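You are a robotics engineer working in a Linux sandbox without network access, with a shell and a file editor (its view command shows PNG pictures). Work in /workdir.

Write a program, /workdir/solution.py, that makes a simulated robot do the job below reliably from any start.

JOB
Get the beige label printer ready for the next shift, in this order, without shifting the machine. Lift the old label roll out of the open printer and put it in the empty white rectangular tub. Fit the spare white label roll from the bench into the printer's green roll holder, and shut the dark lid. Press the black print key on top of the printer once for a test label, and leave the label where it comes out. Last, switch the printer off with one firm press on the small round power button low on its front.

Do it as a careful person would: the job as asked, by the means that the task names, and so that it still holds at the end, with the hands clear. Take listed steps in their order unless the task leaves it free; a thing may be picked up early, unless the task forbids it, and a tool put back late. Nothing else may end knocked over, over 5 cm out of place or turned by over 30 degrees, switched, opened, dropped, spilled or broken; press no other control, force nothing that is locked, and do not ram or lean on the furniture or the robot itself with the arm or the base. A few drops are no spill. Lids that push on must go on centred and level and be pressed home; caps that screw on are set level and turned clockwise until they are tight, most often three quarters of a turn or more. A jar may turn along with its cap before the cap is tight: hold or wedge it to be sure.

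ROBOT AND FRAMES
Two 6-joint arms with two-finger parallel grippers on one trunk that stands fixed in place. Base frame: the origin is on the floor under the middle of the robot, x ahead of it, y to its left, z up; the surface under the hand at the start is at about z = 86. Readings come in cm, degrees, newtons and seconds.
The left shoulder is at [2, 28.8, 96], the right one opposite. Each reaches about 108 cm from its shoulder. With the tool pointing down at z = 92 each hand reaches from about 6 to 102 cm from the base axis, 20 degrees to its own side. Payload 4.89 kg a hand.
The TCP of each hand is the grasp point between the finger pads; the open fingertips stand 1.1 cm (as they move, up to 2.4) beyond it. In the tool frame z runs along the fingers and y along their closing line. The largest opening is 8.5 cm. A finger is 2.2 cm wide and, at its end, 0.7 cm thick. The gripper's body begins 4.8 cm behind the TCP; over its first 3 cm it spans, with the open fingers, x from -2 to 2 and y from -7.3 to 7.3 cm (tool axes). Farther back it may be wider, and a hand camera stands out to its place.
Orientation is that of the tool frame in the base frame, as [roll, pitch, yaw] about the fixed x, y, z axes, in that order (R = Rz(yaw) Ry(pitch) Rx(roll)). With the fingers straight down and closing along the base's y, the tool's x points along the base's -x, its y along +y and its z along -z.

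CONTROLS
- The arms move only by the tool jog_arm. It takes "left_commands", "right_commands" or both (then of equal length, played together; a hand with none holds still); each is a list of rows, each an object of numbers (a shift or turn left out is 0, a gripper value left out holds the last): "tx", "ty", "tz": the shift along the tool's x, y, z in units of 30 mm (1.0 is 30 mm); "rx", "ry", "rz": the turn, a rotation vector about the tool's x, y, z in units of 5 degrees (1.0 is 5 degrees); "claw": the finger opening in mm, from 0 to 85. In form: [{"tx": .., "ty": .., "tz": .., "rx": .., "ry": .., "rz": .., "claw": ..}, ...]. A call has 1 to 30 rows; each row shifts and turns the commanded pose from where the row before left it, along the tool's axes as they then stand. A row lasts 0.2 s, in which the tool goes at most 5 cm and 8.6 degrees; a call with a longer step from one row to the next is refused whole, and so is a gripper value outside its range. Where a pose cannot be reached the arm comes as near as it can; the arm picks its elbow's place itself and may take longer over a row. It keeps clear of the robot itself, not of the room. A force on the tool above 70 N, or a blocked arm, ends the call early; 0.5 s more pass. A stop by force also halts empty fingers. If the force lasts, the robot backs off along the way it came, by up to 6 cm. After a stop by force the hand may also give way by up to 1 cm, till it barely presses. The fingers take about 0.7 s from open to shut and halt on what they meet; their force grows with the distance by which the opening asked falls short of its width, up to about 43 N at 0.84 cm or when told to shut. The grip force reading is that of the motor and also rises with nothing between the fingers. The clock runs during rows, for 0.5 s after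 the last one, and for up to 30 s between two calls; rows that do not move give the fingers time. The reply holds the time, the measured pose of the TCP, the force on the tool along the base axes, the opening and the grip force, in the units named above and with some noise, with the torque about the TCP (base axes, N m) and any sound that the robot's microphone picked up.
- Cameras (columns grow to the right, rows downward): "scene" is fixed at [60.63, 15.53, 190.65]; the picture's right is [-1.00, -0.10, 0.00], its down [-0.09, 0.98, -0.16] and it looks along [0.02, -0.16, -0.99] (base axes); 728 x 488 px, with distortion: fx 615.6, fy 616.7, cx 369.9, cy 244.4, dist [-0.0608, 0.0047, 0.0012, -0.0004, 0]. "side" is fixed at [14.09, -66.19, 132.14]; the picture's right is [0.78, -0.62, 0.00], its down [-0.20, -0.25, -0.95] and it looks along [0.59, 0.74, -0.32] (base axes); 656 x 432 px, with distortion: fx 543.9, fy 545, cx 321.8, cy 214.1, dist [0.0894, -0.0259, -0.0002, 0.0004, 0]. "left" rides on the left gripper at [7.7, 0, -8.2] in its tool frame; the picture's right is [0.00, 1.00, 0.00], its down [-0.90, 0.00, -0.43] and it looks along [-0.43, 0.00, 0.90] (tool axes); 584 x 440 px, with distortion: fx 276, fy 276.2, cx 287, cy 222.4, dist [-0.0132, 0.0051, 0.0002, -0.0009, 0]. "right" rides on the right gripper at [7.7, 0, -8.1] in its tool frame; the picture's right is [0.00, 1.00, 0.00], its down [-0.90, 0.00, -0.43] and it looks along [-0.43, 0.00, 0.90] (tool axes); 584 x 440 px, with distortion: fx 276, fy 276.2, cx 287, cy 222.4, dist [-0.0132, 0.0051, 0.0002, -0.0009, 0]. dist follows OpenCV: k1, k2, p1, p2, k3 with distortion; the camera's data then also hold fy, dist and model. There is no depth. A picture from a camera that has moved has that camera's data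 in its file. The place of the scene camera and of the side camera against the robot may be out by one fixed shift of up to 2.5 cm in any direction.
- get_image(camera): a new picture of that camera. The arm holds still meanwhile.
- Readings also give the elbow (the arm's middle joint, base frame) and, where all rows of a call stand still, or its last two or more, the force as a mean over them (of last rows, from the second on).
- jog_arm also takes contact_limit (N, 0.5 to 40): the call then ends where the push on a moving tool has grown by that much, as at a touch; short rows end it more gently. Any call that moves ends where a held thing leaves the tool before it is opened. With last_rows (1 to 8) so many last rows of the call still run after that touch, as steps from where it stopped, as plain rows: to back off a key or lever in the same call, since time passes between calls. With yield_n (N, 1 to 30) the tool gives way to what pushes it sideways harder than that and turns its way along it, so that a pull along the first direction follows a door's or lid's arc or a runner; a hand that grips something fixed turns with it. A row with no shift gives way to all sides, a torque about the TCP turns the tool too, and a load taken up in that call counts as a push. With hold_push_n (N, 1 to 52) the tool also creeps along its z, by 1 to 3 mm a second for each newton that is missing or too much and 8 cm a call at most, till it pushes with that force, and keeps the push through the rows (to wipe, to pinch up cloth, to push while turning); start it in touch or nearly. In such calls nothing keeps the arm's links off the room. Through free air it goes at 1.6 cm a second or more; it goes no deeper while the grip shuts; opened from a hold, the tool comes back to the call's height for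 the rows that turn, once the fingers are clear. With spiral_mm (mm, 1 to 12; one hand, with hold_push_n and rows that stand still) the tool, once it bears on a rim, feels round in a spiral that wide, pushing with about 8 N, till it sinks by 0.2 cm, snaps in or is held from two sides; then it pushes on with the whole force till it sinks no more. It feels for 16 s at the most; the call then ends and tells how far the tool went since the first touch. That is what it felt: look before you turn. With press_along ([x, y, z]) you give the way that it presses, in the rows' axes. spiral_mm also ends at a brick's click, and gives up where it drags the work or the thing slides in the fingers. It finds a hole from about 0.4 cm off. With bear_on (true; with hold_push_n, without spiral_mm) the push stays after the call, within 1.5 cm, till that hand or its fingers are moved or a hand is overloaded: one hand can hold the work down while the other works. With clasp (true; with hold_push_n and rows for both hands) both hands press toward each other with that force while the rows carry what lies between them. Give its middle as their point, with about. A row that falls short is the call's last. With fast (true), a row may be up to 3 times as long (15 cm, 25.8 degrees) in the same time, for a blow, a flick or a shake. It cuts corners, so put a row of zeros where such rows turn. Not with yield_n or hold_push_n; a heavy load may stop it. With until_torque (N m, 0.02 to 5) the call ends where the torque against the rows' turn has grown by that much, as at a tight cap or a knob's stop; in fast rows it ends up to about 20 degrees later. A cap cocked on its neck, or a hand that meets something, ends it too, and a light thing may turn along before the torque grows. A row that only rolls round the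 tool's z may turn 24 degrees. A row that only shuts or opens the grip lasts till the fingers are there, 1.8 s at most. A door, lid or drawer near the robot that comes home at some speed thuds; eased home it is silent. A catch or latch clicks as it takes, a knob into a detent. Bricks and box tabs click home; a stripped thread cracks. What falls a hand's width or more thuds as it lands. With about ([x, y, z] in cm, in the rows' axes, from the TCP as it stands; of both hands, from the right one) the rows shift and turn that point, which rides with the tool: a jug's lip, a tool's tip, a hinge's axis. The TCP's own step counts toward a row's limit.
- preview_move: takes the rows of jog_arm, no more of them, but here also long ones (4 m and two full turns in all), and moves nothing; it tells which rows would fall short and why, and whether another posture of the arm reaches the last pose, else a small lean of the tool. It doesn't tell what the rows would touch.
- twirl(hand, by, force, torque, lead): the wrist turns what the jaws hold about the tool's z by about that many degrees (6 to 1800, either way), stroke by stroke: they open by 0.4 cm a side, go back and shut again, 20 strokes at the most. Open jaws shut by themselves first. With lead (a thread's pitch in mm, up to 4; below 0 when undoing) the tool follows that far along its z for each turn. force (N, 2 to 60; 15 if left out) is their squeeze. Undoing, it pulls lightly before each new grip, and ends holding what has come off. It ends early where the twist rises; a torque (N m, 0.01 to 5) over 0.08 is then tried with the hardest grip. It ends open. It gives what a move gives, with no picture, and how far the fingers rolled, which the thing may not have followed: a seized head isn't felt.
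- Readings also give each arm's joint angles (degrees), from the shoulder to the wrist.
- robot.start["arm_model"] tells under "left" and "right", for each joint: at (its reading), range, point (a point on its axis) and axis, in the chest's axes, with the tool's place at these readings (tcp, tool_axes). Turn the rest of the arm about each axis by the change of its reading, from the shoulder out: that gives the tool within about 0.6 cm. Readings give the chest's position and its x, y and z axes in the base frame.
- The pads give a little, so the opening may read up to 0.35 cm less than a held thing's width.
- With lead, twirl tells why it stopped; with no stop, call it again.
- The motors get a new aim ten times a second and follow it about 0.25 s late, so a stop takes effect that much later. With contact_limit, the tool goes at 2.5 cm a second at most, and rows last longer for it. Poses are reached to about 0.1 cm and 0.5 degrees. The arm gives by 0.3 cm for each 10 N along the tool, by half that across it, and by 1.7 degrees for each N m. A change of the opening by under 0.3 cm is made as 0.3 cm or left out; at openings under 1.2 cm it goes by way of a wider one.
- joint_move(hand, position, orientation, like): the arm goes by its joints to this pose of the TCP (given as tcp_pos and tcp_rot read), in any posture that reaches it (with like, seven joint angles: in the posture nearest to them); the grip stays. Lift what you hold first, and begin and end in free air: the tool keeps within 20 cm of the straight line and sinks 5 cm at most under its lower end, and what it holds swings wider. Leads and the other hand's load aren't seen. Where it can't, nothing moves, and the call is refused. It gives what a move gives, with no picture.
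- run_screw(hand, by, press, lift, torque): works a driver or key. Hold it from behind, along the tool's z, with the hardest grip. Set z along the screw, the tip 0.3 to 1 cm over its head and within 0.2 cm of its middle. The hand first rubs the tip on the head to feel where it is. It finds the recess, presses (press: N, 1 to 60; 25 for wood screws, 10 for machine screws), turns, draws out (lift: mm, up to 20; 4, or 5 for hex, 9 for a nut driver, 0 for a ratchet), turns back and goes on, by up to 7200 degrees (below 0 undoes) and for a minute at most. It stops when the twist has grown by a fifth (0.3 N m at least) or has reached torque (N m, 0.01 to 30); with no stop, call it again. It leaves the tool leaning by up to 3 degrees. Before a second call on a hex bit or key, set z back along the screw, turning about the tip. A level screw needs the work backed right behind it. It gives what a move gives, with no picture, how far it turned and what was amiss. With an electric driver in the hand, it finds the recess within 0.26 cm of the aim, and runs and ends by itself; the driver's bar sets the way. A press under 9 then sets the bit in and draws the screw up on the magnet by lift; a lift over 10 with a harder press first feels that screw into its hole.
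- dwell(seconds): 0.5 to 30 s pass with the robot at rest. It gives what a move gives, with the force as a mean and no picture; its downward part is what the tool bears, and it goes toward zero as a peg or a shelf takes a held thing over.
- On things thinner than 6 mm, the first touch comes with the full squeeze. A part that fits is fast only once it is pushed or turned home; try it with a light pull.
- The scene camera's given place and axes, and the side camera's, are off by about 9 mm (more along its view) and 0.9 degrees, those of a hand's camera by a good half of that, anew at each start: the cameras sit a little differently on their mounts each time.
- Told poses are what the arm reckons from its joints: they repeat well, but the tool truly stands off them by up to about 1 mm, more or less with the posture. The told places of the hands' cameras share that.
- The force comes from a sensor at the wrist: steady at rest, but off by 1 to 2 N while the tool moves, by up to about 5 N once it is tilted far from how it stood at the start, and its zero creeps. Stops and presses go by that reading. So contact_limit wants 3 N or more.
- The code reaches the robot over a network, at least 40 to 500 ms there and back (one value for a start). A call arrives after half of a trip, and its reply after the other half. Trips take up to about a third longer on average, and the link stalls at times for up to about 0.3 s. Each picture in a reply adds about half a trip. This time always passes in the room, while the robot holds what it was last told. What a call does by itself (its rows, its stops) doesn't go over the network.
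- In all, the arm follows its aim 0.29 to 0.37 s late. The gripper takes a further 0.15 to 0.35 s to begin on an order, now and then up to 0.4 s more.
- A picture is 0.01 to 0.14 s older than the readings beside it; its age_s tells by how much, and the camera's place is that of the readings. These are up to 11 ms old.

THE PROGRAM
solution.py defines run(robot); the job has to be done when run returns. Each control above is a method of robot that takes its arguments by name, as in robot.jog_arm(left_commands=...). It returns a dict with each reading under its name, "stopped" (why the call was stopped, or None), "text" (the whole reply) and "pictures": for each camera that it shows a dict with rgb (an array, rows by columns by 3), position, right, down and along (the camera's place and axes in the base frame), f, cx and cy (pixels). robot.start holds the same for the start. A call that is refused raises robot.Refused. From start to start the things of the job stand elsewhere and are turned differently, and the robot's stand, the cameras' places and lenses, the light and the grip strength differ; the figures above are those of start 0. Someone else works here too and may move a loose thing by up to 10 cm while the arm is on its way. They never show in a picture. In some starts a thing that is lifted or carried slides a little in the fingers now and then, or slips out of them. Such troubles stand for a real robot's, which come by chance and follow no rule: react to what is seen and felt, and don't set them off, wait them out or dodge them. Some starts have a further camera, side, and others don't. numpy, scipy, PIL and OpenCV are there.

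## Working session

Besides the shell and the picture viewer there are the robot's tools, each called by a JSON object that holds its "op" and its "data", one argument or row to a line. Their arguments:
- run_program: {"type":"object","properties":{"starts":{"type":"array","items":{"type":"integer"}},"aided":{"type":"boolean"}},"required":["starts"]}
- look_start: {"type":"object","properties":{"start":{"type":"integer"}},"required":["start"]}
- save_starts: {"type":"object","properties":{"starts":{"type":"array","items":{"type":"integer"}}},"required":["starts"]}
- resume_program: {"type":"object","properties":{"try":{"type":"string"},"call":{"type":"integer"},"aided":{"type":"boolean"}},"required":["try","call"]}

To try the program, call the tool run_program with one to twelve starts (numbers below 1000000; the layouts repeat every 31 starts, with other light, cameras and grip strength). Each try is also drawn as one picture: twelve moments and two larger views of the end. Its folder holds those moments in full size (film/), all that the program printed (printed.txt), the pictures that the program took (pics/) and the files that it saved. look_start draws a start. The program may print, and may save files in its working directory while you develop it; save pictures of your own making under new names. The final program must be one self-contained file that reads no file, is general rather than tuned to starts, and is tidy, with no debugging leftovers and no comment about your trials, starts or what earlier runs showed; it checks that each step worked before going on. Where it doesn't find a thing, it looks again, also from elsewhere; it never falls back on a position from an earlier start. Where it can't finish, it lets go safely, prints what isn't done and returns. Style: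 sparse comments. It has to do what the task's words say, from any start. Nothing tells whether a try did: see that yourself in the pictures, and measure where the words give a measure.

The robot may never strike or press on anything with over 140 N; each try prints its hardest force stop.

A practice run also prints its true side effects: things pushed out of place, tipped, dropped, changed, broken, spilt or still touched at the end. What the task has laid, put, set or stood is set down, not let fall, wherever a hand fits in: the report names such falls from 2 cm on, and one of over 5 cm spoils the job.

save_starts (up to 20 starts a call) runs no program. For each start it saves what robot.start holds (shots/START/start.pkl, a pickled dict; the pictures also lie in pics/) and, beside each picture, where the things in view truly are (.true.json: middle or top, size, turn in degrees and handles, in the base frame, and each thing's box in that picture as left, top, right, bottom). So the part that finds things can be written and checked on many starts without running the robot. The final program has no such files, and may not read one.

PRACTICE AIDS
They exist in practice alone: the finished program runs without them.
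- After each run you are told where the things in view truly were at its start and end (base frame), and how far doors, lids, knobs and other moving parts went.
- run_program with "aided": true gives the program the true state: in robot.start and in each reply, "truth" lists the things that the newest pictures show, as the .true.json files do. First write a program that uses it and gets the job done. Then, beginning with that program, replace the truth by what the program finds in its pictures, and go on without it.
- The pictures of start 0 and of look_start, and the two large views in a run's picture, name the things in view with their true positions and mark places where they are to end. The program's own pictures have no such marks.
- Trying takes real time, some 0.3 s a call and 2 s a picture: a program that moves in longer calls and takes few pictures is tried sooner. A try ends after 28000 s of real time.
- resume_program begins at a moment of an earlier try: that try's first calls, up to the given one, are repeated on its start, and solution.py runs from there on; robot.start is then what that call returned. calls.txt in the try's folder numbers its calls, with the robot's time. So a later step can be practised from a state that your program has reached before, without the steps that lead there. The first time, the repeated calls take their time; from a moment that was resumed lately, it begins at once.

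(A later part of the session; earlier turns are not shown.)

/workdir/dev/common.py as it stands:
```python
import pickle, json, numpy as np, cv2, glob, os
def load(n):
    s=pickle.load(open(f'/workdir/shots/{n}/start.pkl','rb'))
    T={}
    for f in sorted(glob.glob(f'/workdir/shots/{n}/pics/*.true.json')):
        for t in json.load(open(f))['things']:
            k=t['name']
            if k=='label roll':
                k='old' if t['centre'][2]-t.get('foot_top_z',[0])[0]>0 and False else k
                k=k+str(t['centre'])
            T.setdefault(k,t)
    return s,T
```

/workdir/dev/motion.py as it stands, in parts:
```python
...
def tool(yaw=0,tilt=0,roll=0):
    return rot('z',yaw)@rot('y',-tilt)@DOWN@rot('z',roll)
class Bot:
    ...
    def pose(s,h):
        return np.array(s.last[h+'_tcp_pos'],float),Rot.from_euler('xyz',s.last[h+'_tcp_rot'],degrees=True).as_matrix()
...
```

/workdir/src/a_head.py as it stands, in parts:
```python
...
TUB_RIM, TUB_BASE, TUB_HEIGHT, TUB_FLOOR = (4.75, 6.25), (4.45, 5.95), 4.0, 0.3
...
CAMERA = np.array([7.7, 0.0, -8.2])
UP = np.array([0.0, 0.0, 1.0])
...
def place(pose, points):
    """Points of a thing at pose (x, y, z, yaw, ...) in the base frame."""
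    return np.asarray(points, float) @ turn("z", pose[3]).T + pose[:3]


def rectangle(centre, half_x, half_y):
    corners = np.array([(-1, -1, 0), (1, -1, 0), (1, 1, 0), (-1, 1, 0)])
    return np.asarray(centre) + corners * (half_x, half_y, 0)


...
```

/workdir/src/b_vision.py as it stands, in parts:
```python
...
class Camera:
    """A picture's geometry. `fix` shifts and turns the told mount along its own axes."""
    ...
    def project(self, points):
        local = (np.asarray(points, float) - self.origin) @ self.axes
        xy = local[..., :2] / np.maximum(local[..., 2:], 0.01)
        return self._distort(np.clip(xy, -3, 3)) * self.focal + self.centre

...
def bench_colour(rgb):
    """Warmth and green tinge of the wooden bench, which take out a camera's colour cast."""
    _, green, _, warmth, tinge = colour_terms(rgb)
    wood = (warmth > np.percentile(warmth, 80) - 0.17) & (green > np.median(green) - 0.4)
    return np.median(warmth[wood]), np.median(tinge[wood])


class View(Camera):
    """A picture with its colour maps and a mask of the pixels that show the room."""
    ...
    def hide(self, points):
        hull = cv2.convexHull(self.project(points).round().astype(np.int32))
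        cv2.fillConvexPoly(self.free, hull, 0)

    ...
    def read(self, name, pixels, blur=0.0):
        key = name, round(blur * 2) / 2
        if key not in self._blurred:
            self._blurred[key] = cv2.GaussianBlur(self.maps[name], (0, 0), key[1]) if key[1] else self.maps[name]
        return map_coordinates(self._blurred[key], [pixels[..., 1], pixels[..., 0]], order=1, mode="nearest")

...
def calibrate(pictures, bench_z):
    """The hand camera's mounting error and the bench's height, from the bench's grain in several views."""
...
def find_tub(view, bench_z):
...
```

View /workdir/view/m2.png

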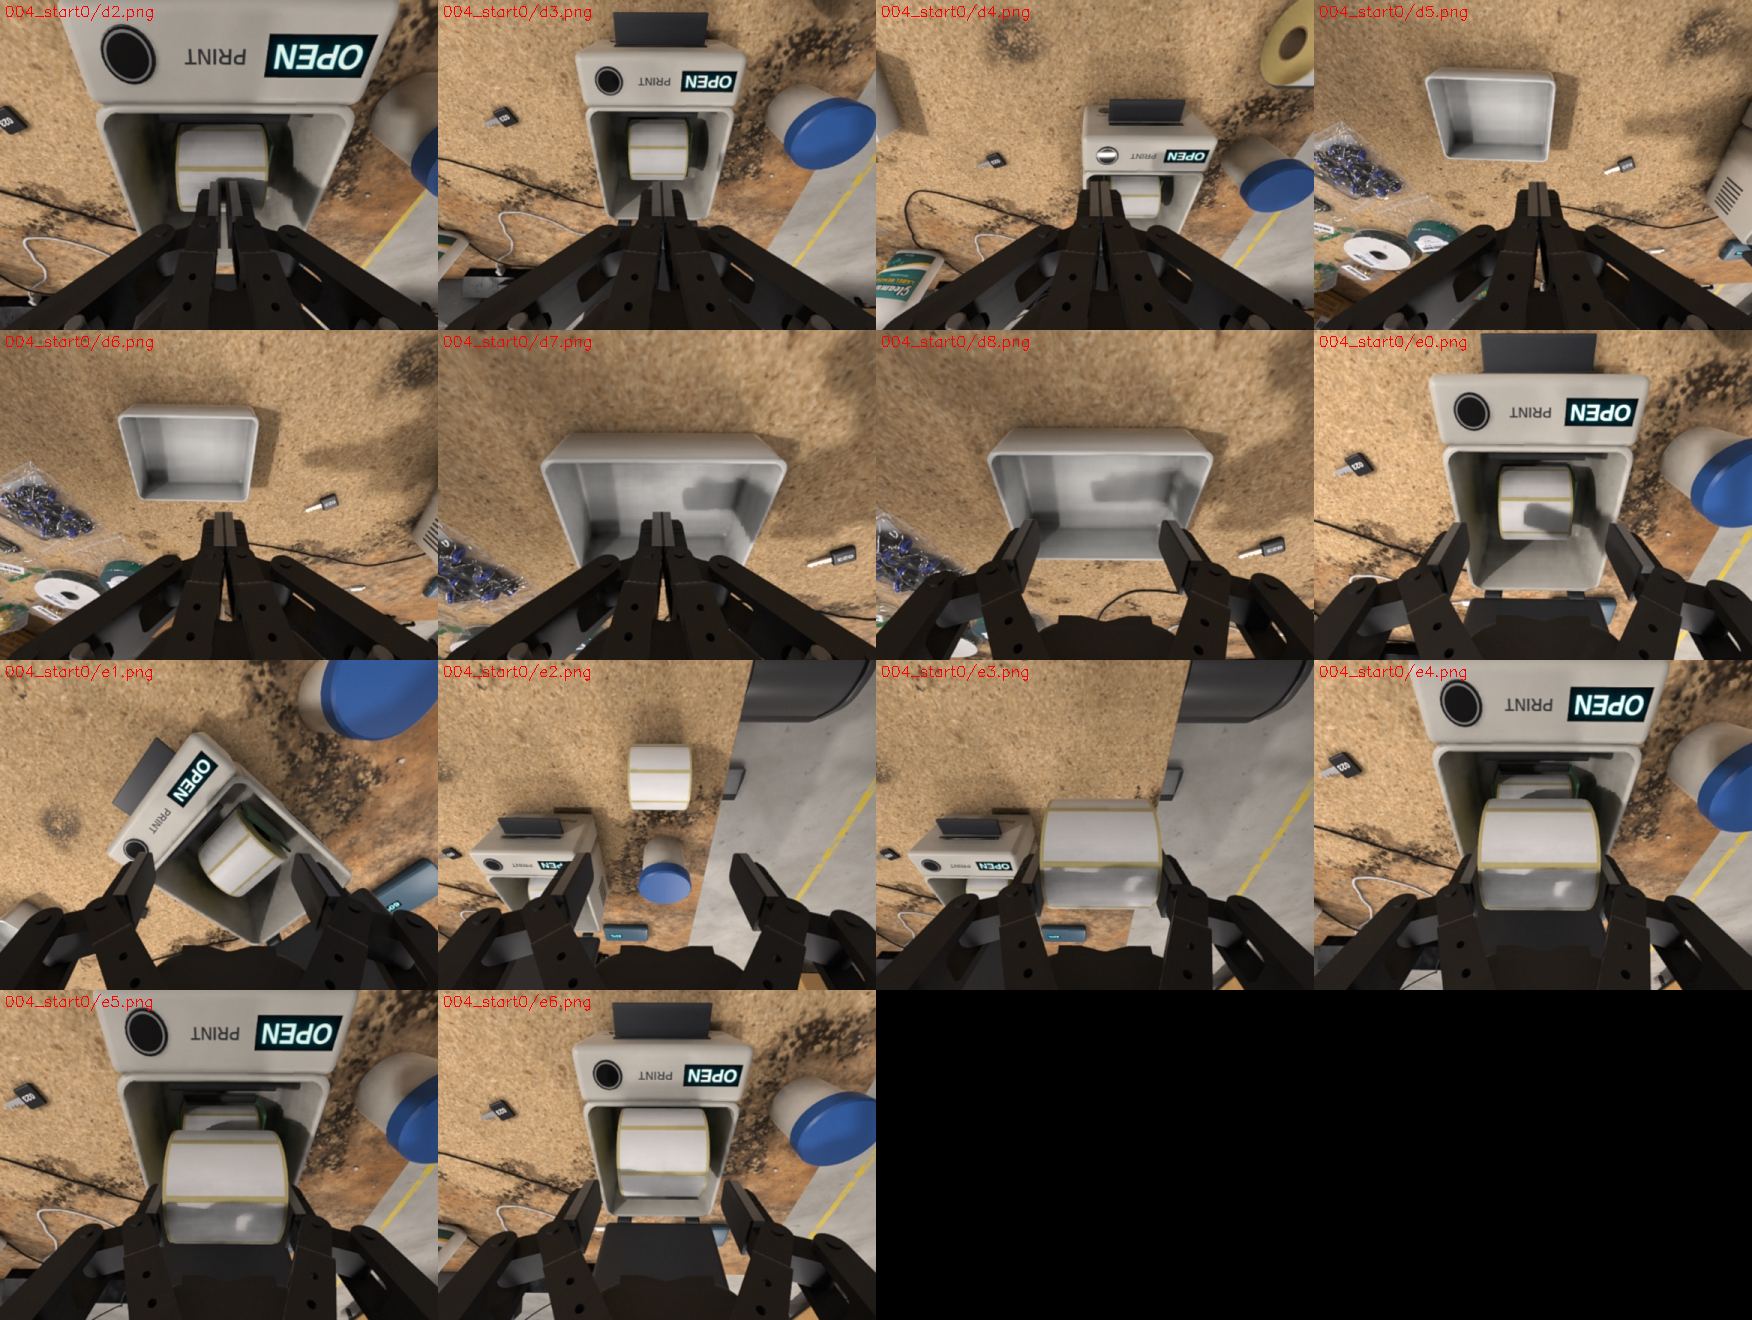

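```bash
cd /workdir && cat dev/motion.py > solution.py && cat >> solution.py <<'E'
def run(robot):
    b=Bot(robot); h='right'
    p0,R0=b.pose(h)
    for p,R in (([70,0,100],tool(0,10)),([84.7,15,94],tool(0,10)),([84.7,15,94],tool(0,30)),([36,20,130],tool(0,0))):
        rows=b.rows(p0,R0,np.array(p,float),R,500,500)
        r=robot.preview_move(right_commands=rows); print({k:v for k,v in r.items()})
E
python3 - <<'E'
import sys; sys.path.insert(0,'dev')
from common import load
import numpy as np
L=[]
for n in range(31):
    s,T=load(n); k=np.array(T['label printer']['centre'])+[-8.8,-4,0]; t=T['sorting tub']
    L.append((np.hypot(*(t['top'][:2]-k[:2])).round(1),n,(t['top'][:2]-k[:2]).round(1).tolist(),t['yaw']))
for l in sorted(L)[:10]: print(l)
E
cat dev/t5.py
```

```text
(np.float64(16.9), 5, [-3.9, -16.4], 102.0)
(np.float64(17.3), 30, [-4.7, -16.6], -27.0)
(np.float64(18.7), 21, [-4.5, -18.2], 66.0)
(np.float64(19.4), 18, [-7.0, -18.1], -2.0)
(np.float64(20.0), 11, [-1.9, -19.9], 100.0)
(np.float64(20.3), 23, [-12.1, -16.3], -5.0)
(np.float64(21.4), 10, [-4.0, -21.0], -42.0)
(np.float64(22.4), 4, [1.0, -22.4], 85.0)
(np.float64(22.6), 27, [-5.2, -22.0], -148.0)
(np.float64(23.7), 1, [-10.8, -21.1], 176.0)
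from motion import *
import itertools
pts=[]
for s in np.arange(0,16,0.3):
    hx=1.1 if s<3.8 else 2.0
    hy=0.7 if s<.6 else 1.45 if s<3.8 else np.interp(s,[3.8,4.7,7.2,9,10.2],[2,2.9,5,6.3,6.3])
    if s<10.2:
        for a in np.linspace(-1,1,7): pts+=[(a*hx,hy,-s),(a*hx,-hy,-s),(hx,a*hy,-s),(-hx,a*hy,-s)]
    else: pts+=[(3.8*np.cos(a),3.8*np.sin(a),-s) for a in np.arange(0,6.28,.4)]
pts+=[(7.7+a,b,-10.6+c) for a in(-2,2) for b in(-2.5,2.5) for c in(-2,1)]
pts=np.array(pts)
def dist(P,lo,hi): return np.linalg.norm(np.maximum(0,np.maximum(np.array(lo)-P,P-np.array(hi))),axis=1).min()
out=[]
for tilt,yaw,roll in itertools.product(range(35,75,5),range(0,65,5),range(-180,180,10)):
    R=tool(yaw,tilt,roll); P=pts@R.T
    tip=P[pts[:,2]==0]; c=tip[tip[:,0].argmax()]
    P=P-c+[73.6,6,88.5]
    far=np.linalg.norm(P-[73.6,6,88.5],axis=1)>.75
    face=dist(P[far],(73.6,3.6,86),(93,16.4,96.2))
    sh=min(dist(P,(71.2,6.25,91),(74,14,91.3)),dist(P,(69.7,7.1,91.3),(74,13,92.1)))
    tb=P[:,2].min()-86
    d=np.linalg.norm(P[:,:2]-[73.6,6],axis=1); low=P[d>7,2].min()
    if face>.1: out.append((min(sh,tb),face,sh,tb,low,tilt,yaw,roll))
out.sort(reverse=True)
for o in [o for o in out if o[4]>92.5][:14]: print(np.round(o,2))
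print(len(out))
for lo in (88,89,90,91,92):
    print(lo)
    for o in [o for o in out if o[4]>lo][:5]: print(np.round(o,2))
print('tilt yaw -> best')
np.set_printoptions(suppress=True)
for tilt in (45,50,55,60,65,70):
  for yaw in (0,10,20,30,40,50):
    o=[o for o in out if o[5]==tilt and o[6]==yaw and abs(o[7])>=90 and o[1]>.13]
    if o and o[0][0]>.4: print(np.round(o[0],2))
```

{"op": "run_program", "data": {
  "starts": [0],
  "aided": true
}}

```text
start 0: the program ran to its end; ended at 1 s after 4 calls; force stops 0; side effects: none; picture: runs/011_start0/film.png
truly, at the start (base frame, cm): label roll middle [84.7, 10.0, 90.4], turned -90.0 degrees; sorting tub top [71.6, -26.7, 86.2], turned -12.0 degrees; label roll middle [67.3, 26.0, 89.5], turned -90.0 degrees; printer lid middle [91.7, 10.0, 102.6], turned to 78.0 degrees (shut 0.0, open 105.0); print key middle [75.5, 6.0, 94.7], slid to -0.0 (shut 0.0, open 0.2); printer power key middle [73.5, 6.0, 88.5], slid to -0.0 (shut 0.0, open 0.2); label printer middle [82.2, 10.0, 90.7], turned -90.0 degrees
truly, at the end (base frame, cm): label roll middle [84.7, 10.0, 90.4], turned -90.0 degrees; sorting tub top [71.6, -26.7, 86.2], turned -12.0 degrees; label roll middle [67.3, 26.0, 89.5], turned -90.0 degrees; printer lid middle [91.7, 10.0, 102.6], turned to 78.0 degrees (shut 0.0, open 105.0); print key middle [75.5, 6.0, 94.7], slid to -0.0 (shut 0.0, open 0.2); printer power key middle [73.5, 6.0, 88.5], slid to -0.0 (shut 0.0, open 0.2); label printer middle [82.2, 10.0, 90.7], turned -90.0 degrees
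truly, parts that move: printer lid turns from 0 (shut) to 105 (open) degrees: 78 at the start, 78 to 78 on the way, 78 at the end; print key slides from 0 (shut) to 2 (open) mm: -0 at the start, -0 to -0 on the way, -0 at the end; printer power key slides from 0 (shut) to 2 (open) mm: -0 at the start, -0 to -0 on the way, -0 at the end
.5, 94.2]}, {'name': 'sorting tub', 'top': [71.6, -26.7, 86.2], 'size': [8.8, 11.8], 'yaw': -12.0}, {'name': 'label roll', 'centre': [67.3, 26.0, 89.5], 'size': [6.2, 7.2, 7.2], 'yaw': -90.0, 'tilt': 11, 'foot_top_z': [85.3, 93.8]}, {'name': 'printer lid', 'centre': [91.7, 10.0, 102.6], 'handles': [[90.5, 10.0, 110.3]], 'moves': 'turns', 'axis': [0.0, 1.0, 0.0], 'pivot': [92.7, 10.0, 95.0], 'now': 78.0, 'shut_open': [0.0, 105.0]}, {'name': 'print key', 'centre': [75.5, 6.0, 94.7], 'handles': [[75.5, 6.0, 94.9]], 'moves': 'slides', 'axis': [0.0, 0.0, -1.0], 'now': -0.0, 'shut_open': [0.0, 0.2]}, {'name': 'printer power key', 'centre': [73.5, 6.0, 88.5], 'handles': [[73.4, 6.0, 88.5]], 'moves': 'slides', 'axis': [1.0, 0.0, 0.0], 'now': -0.0, 'shut_open': [0.0, 0.2]}, {'name': 'label printer', 'centre': [82.2, 10.0, 90.7], 'size': [13.0, 22.0, 9.4], 'yaw': -90.0, 'tilt': 0, 'foot_top_z': [86.0, 95.4]}], 'pictures': {}}
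{'stopped': None, 'text': 'right hand would fall short: row 1 (row 1: the arm would meet the other arm; short by 8.2 cm and 0.0 degrees; no clear posture reaches the last pose from here; it does with the tool turned by [30.0, 0.0, 0.0] degrees about the base axes)', 'right hand would fall short': 'row 1 (row 1: the arm would meet the other arm; short by 8.2 cm and 0.0 degrees; no clear posture reaches the last pose from here; it does with the tool turned by [30.0, 0.0, 0.0] degrees about the base axes)', 'truth': [{'name': 'label roll', 'centre': [84.7, 10.0, 90.4], 'size': [6.2, 7.2, 7.2], 'yaw': -90.0, 'tilt': 4, 'foot_top_z': [86.5, 94.2]}, {'name': 'sorting tub', 'top': [71.6, -26.7, 86.2], 'size': [8.8, 11.8], 'yaw': -12.0}, {'name': 'label roll', 'centre': [67.3, 26.0, 89.5], 'size': [6.2, 7.2, 7.2], 'yaw': -90.0, 'tilt': 11, 'foot_top_z': [85.3, 93.8]}, {'name': 'printer lid', 'centre': [91.7, 10.0, 102.6], 'handles': [[90.5, 10.0, 110.3]], 'moves': 'turns', 'axis': [0.0, 1.0, 0.0], 'pivot': [92.7, 10.0, 95.0], 'now': 78.0, 'shut_open': [0.0, 105.0]}, {'name': 'print key', 'centre': [75.5, 6.0, 94.7], 'handles': [[75.5, 6.0, 94.9]], 'moves': 'slides', 'axis': [0.0, 0.0, -1.0], 'now': -0.0, 'shut_open': [0.0, 0.2]}, {'name': 'printer power key', 'centre': [73.5, 6.0, 88.5], 'handles': [[73.4, 6.0, 88.5]], 'moves': 'slides', 'axis': [1.0, 0.0, 0.0], 'now': -0.0, 'shut_open': [0.0, 0.2]}, {'name': 'label printer', 'centre': [82.2, 10.0, 90.7], 'size': [13.0, 22.0, 9.4], 'yaw': -90.0, 'tilt': 0, 'foot_top_z': [86.0, 95.4]}], 'pictures': {}}
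```

```bash
cd /workdir && sed -e "s/'truth':.*//" runs/011_start0/printed.txt
```

```text
{'stopped': None, 'text': 'every row is in reach', 'every row is in reach': '', 
{'stopped': None, 'text': 'right hand would fall short: row 1 (row 1: joint 3 at its end (1 is at the shoulder); short by 5.4 cm and 1.0 degrees; no clear posture reaches the last pose from here; it does with the tool turned by [21.0, -21.0, 4.0] degrees about the base axes)', 'right hand would fall short': 'row 1 (row 1: joint 3 at its end (1 is at the shoulder); short by 5.4 cm and 1.0 degrees; no clear posture reaches the last pose from here; it does with the tool turned by [21.0, -21.0, 4.0] degrees about the base axes)', 
{'stopped': None, 'text': 'every row is in reach', 'every row is in reach': '', 
{'stopped': None, 'text': 'right hand would fall short: row 1 (row 1: the arm would meet the other arm; short by 8.2 cm and 0.0 degrees; no clear posture reaches the last pose from here; it does with the tool turned by [30.0, 0.0, 0.0] degrees about the base axes)', 'right hand would fall short': 'row 1 (row 1: the arm would meet the other arm; short by 8.2 cm and 0.0 degrees; no clear posture reaches the last pose from here; it does with the tool turned by [30.0, 0.0, 0.0] degrees about the base axes)', 
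```

```bash
cd /workdir && cat > dev/t7.py <<'E'
import sys,time,pickle; sys.path.insert(0,'dev')
exec(open('src/a_head.py').read()+open('src/b_vision.py').read())
np.set_printoptions(suppress=True,precision=2,linewidth=200)
L=lambda r,n: pickle.load(open(f'runs/{r}_start0/{n}.pkl','rb'))[0]
pics=[L('004',f'c{i}') for i in range(4)]
t0=time.time(); fix=calibrate(pics,86.); print(fix,time.time()-t0)
wood=np.median([bench_colour(p['rgb'][:240]) for p in pics],0); print(wood)
MOUNT=np.array([[0,1,0],[-.9,0,-.43],[-.43,0,.9]]).T; MOUNT=Rotation.from_matrix(MOUNT).as_matrix()
def tip(w): return np.interp(w,(0,3,6.2,7.6,8.5),(2.4,2.3,1.85,1.45,1.1))
def mask(v,p,w):
    c=Camera(p); R=c.axes@MOUNT.T; P=c.origin-R@CAMERA
    for s in(-1,1):
        v.hide(P+np.r_[rectangle((0,s*(w/2+.45),tip(w)+.15),1.25,.55),rectangle((0,s*(w/2+.6),-2.5),1.3,.7)]@R.T)
        v.hide(P+np.r_[rectangle((0,s*(w/2+.9),tip(w)-2.2),1.5,.9),rectangle((0,s*(w/4+4.2),-4.5),2.1,4.2-w/4+1.5-w/6)]@R.T)
    v.hide(P+np.r_[rectangle((0,0,-4.6),2.1,8),rectangle((0,0,-6),3.6,8)]@R.T)
ims=[]
for n,w in (('c0',8.5),('d0',7.6),('d4',0),('e3',6.2),('d8',7.6),('e2',8.5)):
    p=L('004',n); v=View(p,wood,fix); mask(v,p,w)
    im=p['rgb'][...,::-1].copy(); im=(255*(im/255)**.6).astype(np.uint8)
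    cs,_=cv2.findContours(1-v.free,cv2.RETR_LIST,cv2.CHAIN_APPROX_NONE); cv2.drawContours(im,cs,-1,(0,0,255),1); ims.append(im)
    for fn in (find_printer,find_tub,find_rolls):
        t0=time.time(); F=fn(v,fix[6]); print(n,fn.__name__,[(f.pose.round(2).tolist(),round(float(f.score),2)) for f in F[:2]],round(time.time()-t0,1))
cv2.imwrite('view/m.png',np.vstack([np.hstack(ims[:3]),np.hstack(ims[3:])]))
E
python3 dev/t7.py
```

```text
[-0.45  0.63 -1.39 -0.01 -0.38 -0.17 85.89] 0.35078001022338867
[0.49 0.04]
c0 find_printer [([88.37, 10.22, 85.89, 0.98], 0.03), ([74.8, 21.6, 85.89, 46.87], -0.01)] 0.4
c0 find_tub [([80.78, 8.25, 85.89, -0.74], 0.36), ([86.41, 12.71, 85.89, -1.88], 0.32)] 0.3
c0 find_rolls [([67.24, 26.23, 89.49, 0.16, 0.0], 0.49), ([76.62, 5.75, 89.49, 86.57, 0.0], 0.24)] 2.3
d0 find_printer [([84.62, 9.82, 85.89, -0.25], 0.5), ([91.46, 12.28, 85.89, -30.77], 0.03)] 0.4
d0 find_tub [([78.16, 12.39, 85.89, -0.9], 0.38), ([94.34, 12.54, 85.89, 179.32], 0.29)] 0.3
d0 find_rolls [([76.15, 8.81, 89.49, 89.53, 0.0], 0.46), ([76.16, 5.3, 89.49, 89.4, 0.0], 0.32)] 2.4
d4 find_printer [([84.78, 21.41, 85.89, 38.53], 0.05), ([79.81, 2.38, 85.89, -62.58], 0.02)] 0.5
d4 find_tub [([81.73, 13.68, 85.89, 0.31], 0.45), ([84.8, 23.22, 85.89, 86.71], 0.12)] 0.3
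d4 find_rolls [([76.68, 6.84, 89.49, 84.9, 0.0], 0.27), ([81.11, 10.18, 89.49, 181.98, 0.0], 0.16)] 2.5
e3 find_printer [([79.69, 14.86, 85.89, 48.39], 0.02), ([73.05, 27.37, 85.89, 43.19], 0.0)] 0.5
e3 find_tub [([76.17, 25.96, 85.89, 0.27], 0.33), ([76.02, 45.8, 85.89, 271.85], 0.25)] 0.3
e3 find_rolls [([76.02, 22.43, 89.49, 0.21, 0.0], 0.4), ([76.01, 30.58, 89.49, 0.26, 0.0], 0.39)] 2.7
d8 find_printer [] 0.3
d8 find_tub [([72.32, -26.27, 85.89, 169.3], 0.44)] 0.2
d8 find_rolls [([68.96, -28.25, 89.49, -12.14, 0.0], 0.14), ([69.61, -25.82, 89.49, -9.58, 0.0], 0.09)] 2.1
e2 find_printer [([78.44, 22.58, 85.89, -0.07], 0.03), ([79.7, 14.83, 85.89, 48.18], 0.02)] 0.5
e2 find_tub [([69.34, 23.25, 85.89, 181.04], 0.22), ([80.27, 3.51, 85.89, 218.11], 0.2)] 0.3
e2 find_rolls [([67.5, 26.11, 89.49, 179.67, 0.0], 0.54), ([74.27, 35.37, 89.49, -3.37, 0.0], 0.16)] 2.5
```

View /workdir/view/m.png

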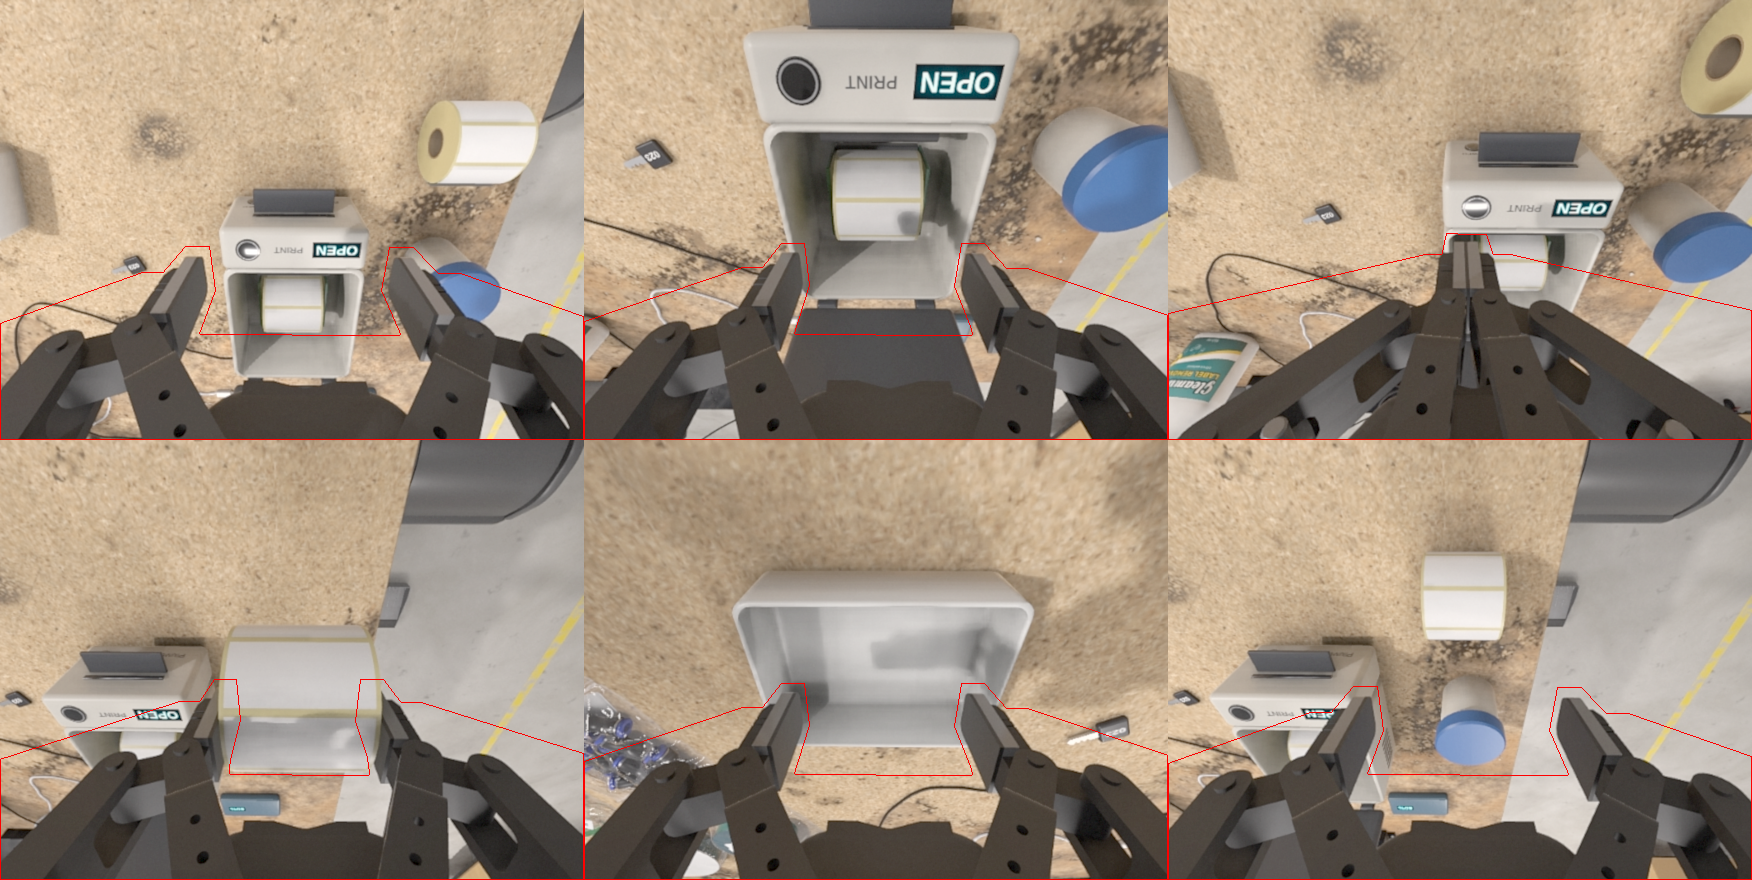

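```bash
cd /workdir && cat > dev/t8.py <<'E'
import sys,time,pickle; sys.path.insert(0,'dev')
exec(open('src/a_head.py').read()+open('src/b_vision.py').read())
np.set_printoptions(suppress=True,precision=2,linewidth=200)
L=lambda r,n: pickle.load(open(f'runs/{r}_start0/{n}.pkl','rb'))[0]
pics=[L('004',f'c{i}') for i in range(4)]
fix=calibrate(pics,86.)
wood=np.median([bench_colour(p['rgb'][:240]) for p in pics],0)
MOUNT=np.array([[0,1,0],[-.9,0,-.43],[-.43,0,.9]]).T; MOUNT=Rotation.from_matrix(MOUNT).as_matrix()
def tip(w): return np.interp(w,(0,3,6.2,7.6,8.5),(2.4,2.3,1.85,1.45,1.1))
def mask(v,p,w):
    c=Camera(p); R=c.axes@MOUNT.T; P=c.origin-R@CAMERA
    for s in(-1,1):
        inner=s*w/2
        v.hide(P+np.r_[rectangle((0,inner+s*.45,tip(w)),1.2,.5),rectangle((0,inner+s*.8,tip(w)-4),1.2,.8)]@R.T)
        v.hide(P+np.r_[rectangle((0,inner+s*1.2,tip(w)-3.8),1.5,1.0),rectangle((0,s*4.6,-6),2,3.2)]@R.T)
    v.hide(P+rectangle((0,0,-6),3,8)@R.T)
ims=[]
pose=np.array([71.6,-26.7,86,-12])
for n,w in (('d5',0),('d6',0),('d7',0),('d8',7.6),('e3',6.2),('e2',8.5)):
    p=L('004',n); v=View(p,wood,fix); mask(v,p,w)
    im=p['rgb'][...,::-1].copy(); im=(255*(im/255)**.8).astype(np.uint8)
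    cs,_=cv2.findContours(1-v.free,cv2.RETR_LIST,cv2.CHAIN_APPROX_NONE); cv2.drawContours(im,cs,-1,(0,0,255),1)
    for q in (rectangle(4*UP,*TUB_RIM),rectangle(0*UP,*TUB_BASE)):
        cv2.polylines(im,[(v.project(place(pose,q))*16).astype(np.int32)],True,(255,0,0),1,cv2.LINE_AA,4)
    ims.append(im)
    print(n,[(f.pose.round(2).tolist(),round(float(f.score),2)) for f in find_tub(v,86.)[:1]])
cv2.imwrite('view/m.png',np.vstack([np.hstack(ims[:3]),np.hstack(ims[3:])]))
E
python3 dev/t8.py
```

```text
d5 [([71.84, -26.45, 86.0, 168.14], 0.47)]
d6 [([71.83, -26.44, 86.0, 168.11], 0.5)]
d7 [([71.59, -26.31, 86.0, 347.14], 0.42)]
d8 [([72.16, -26.39, 86.0, 167.73], 0.45)]
e3 [([76.01, 25.98, 86.0, 179.85], 0.31)]
e2 [([69.32, 23.24, 86.0, 1.28], 0.22)]
```

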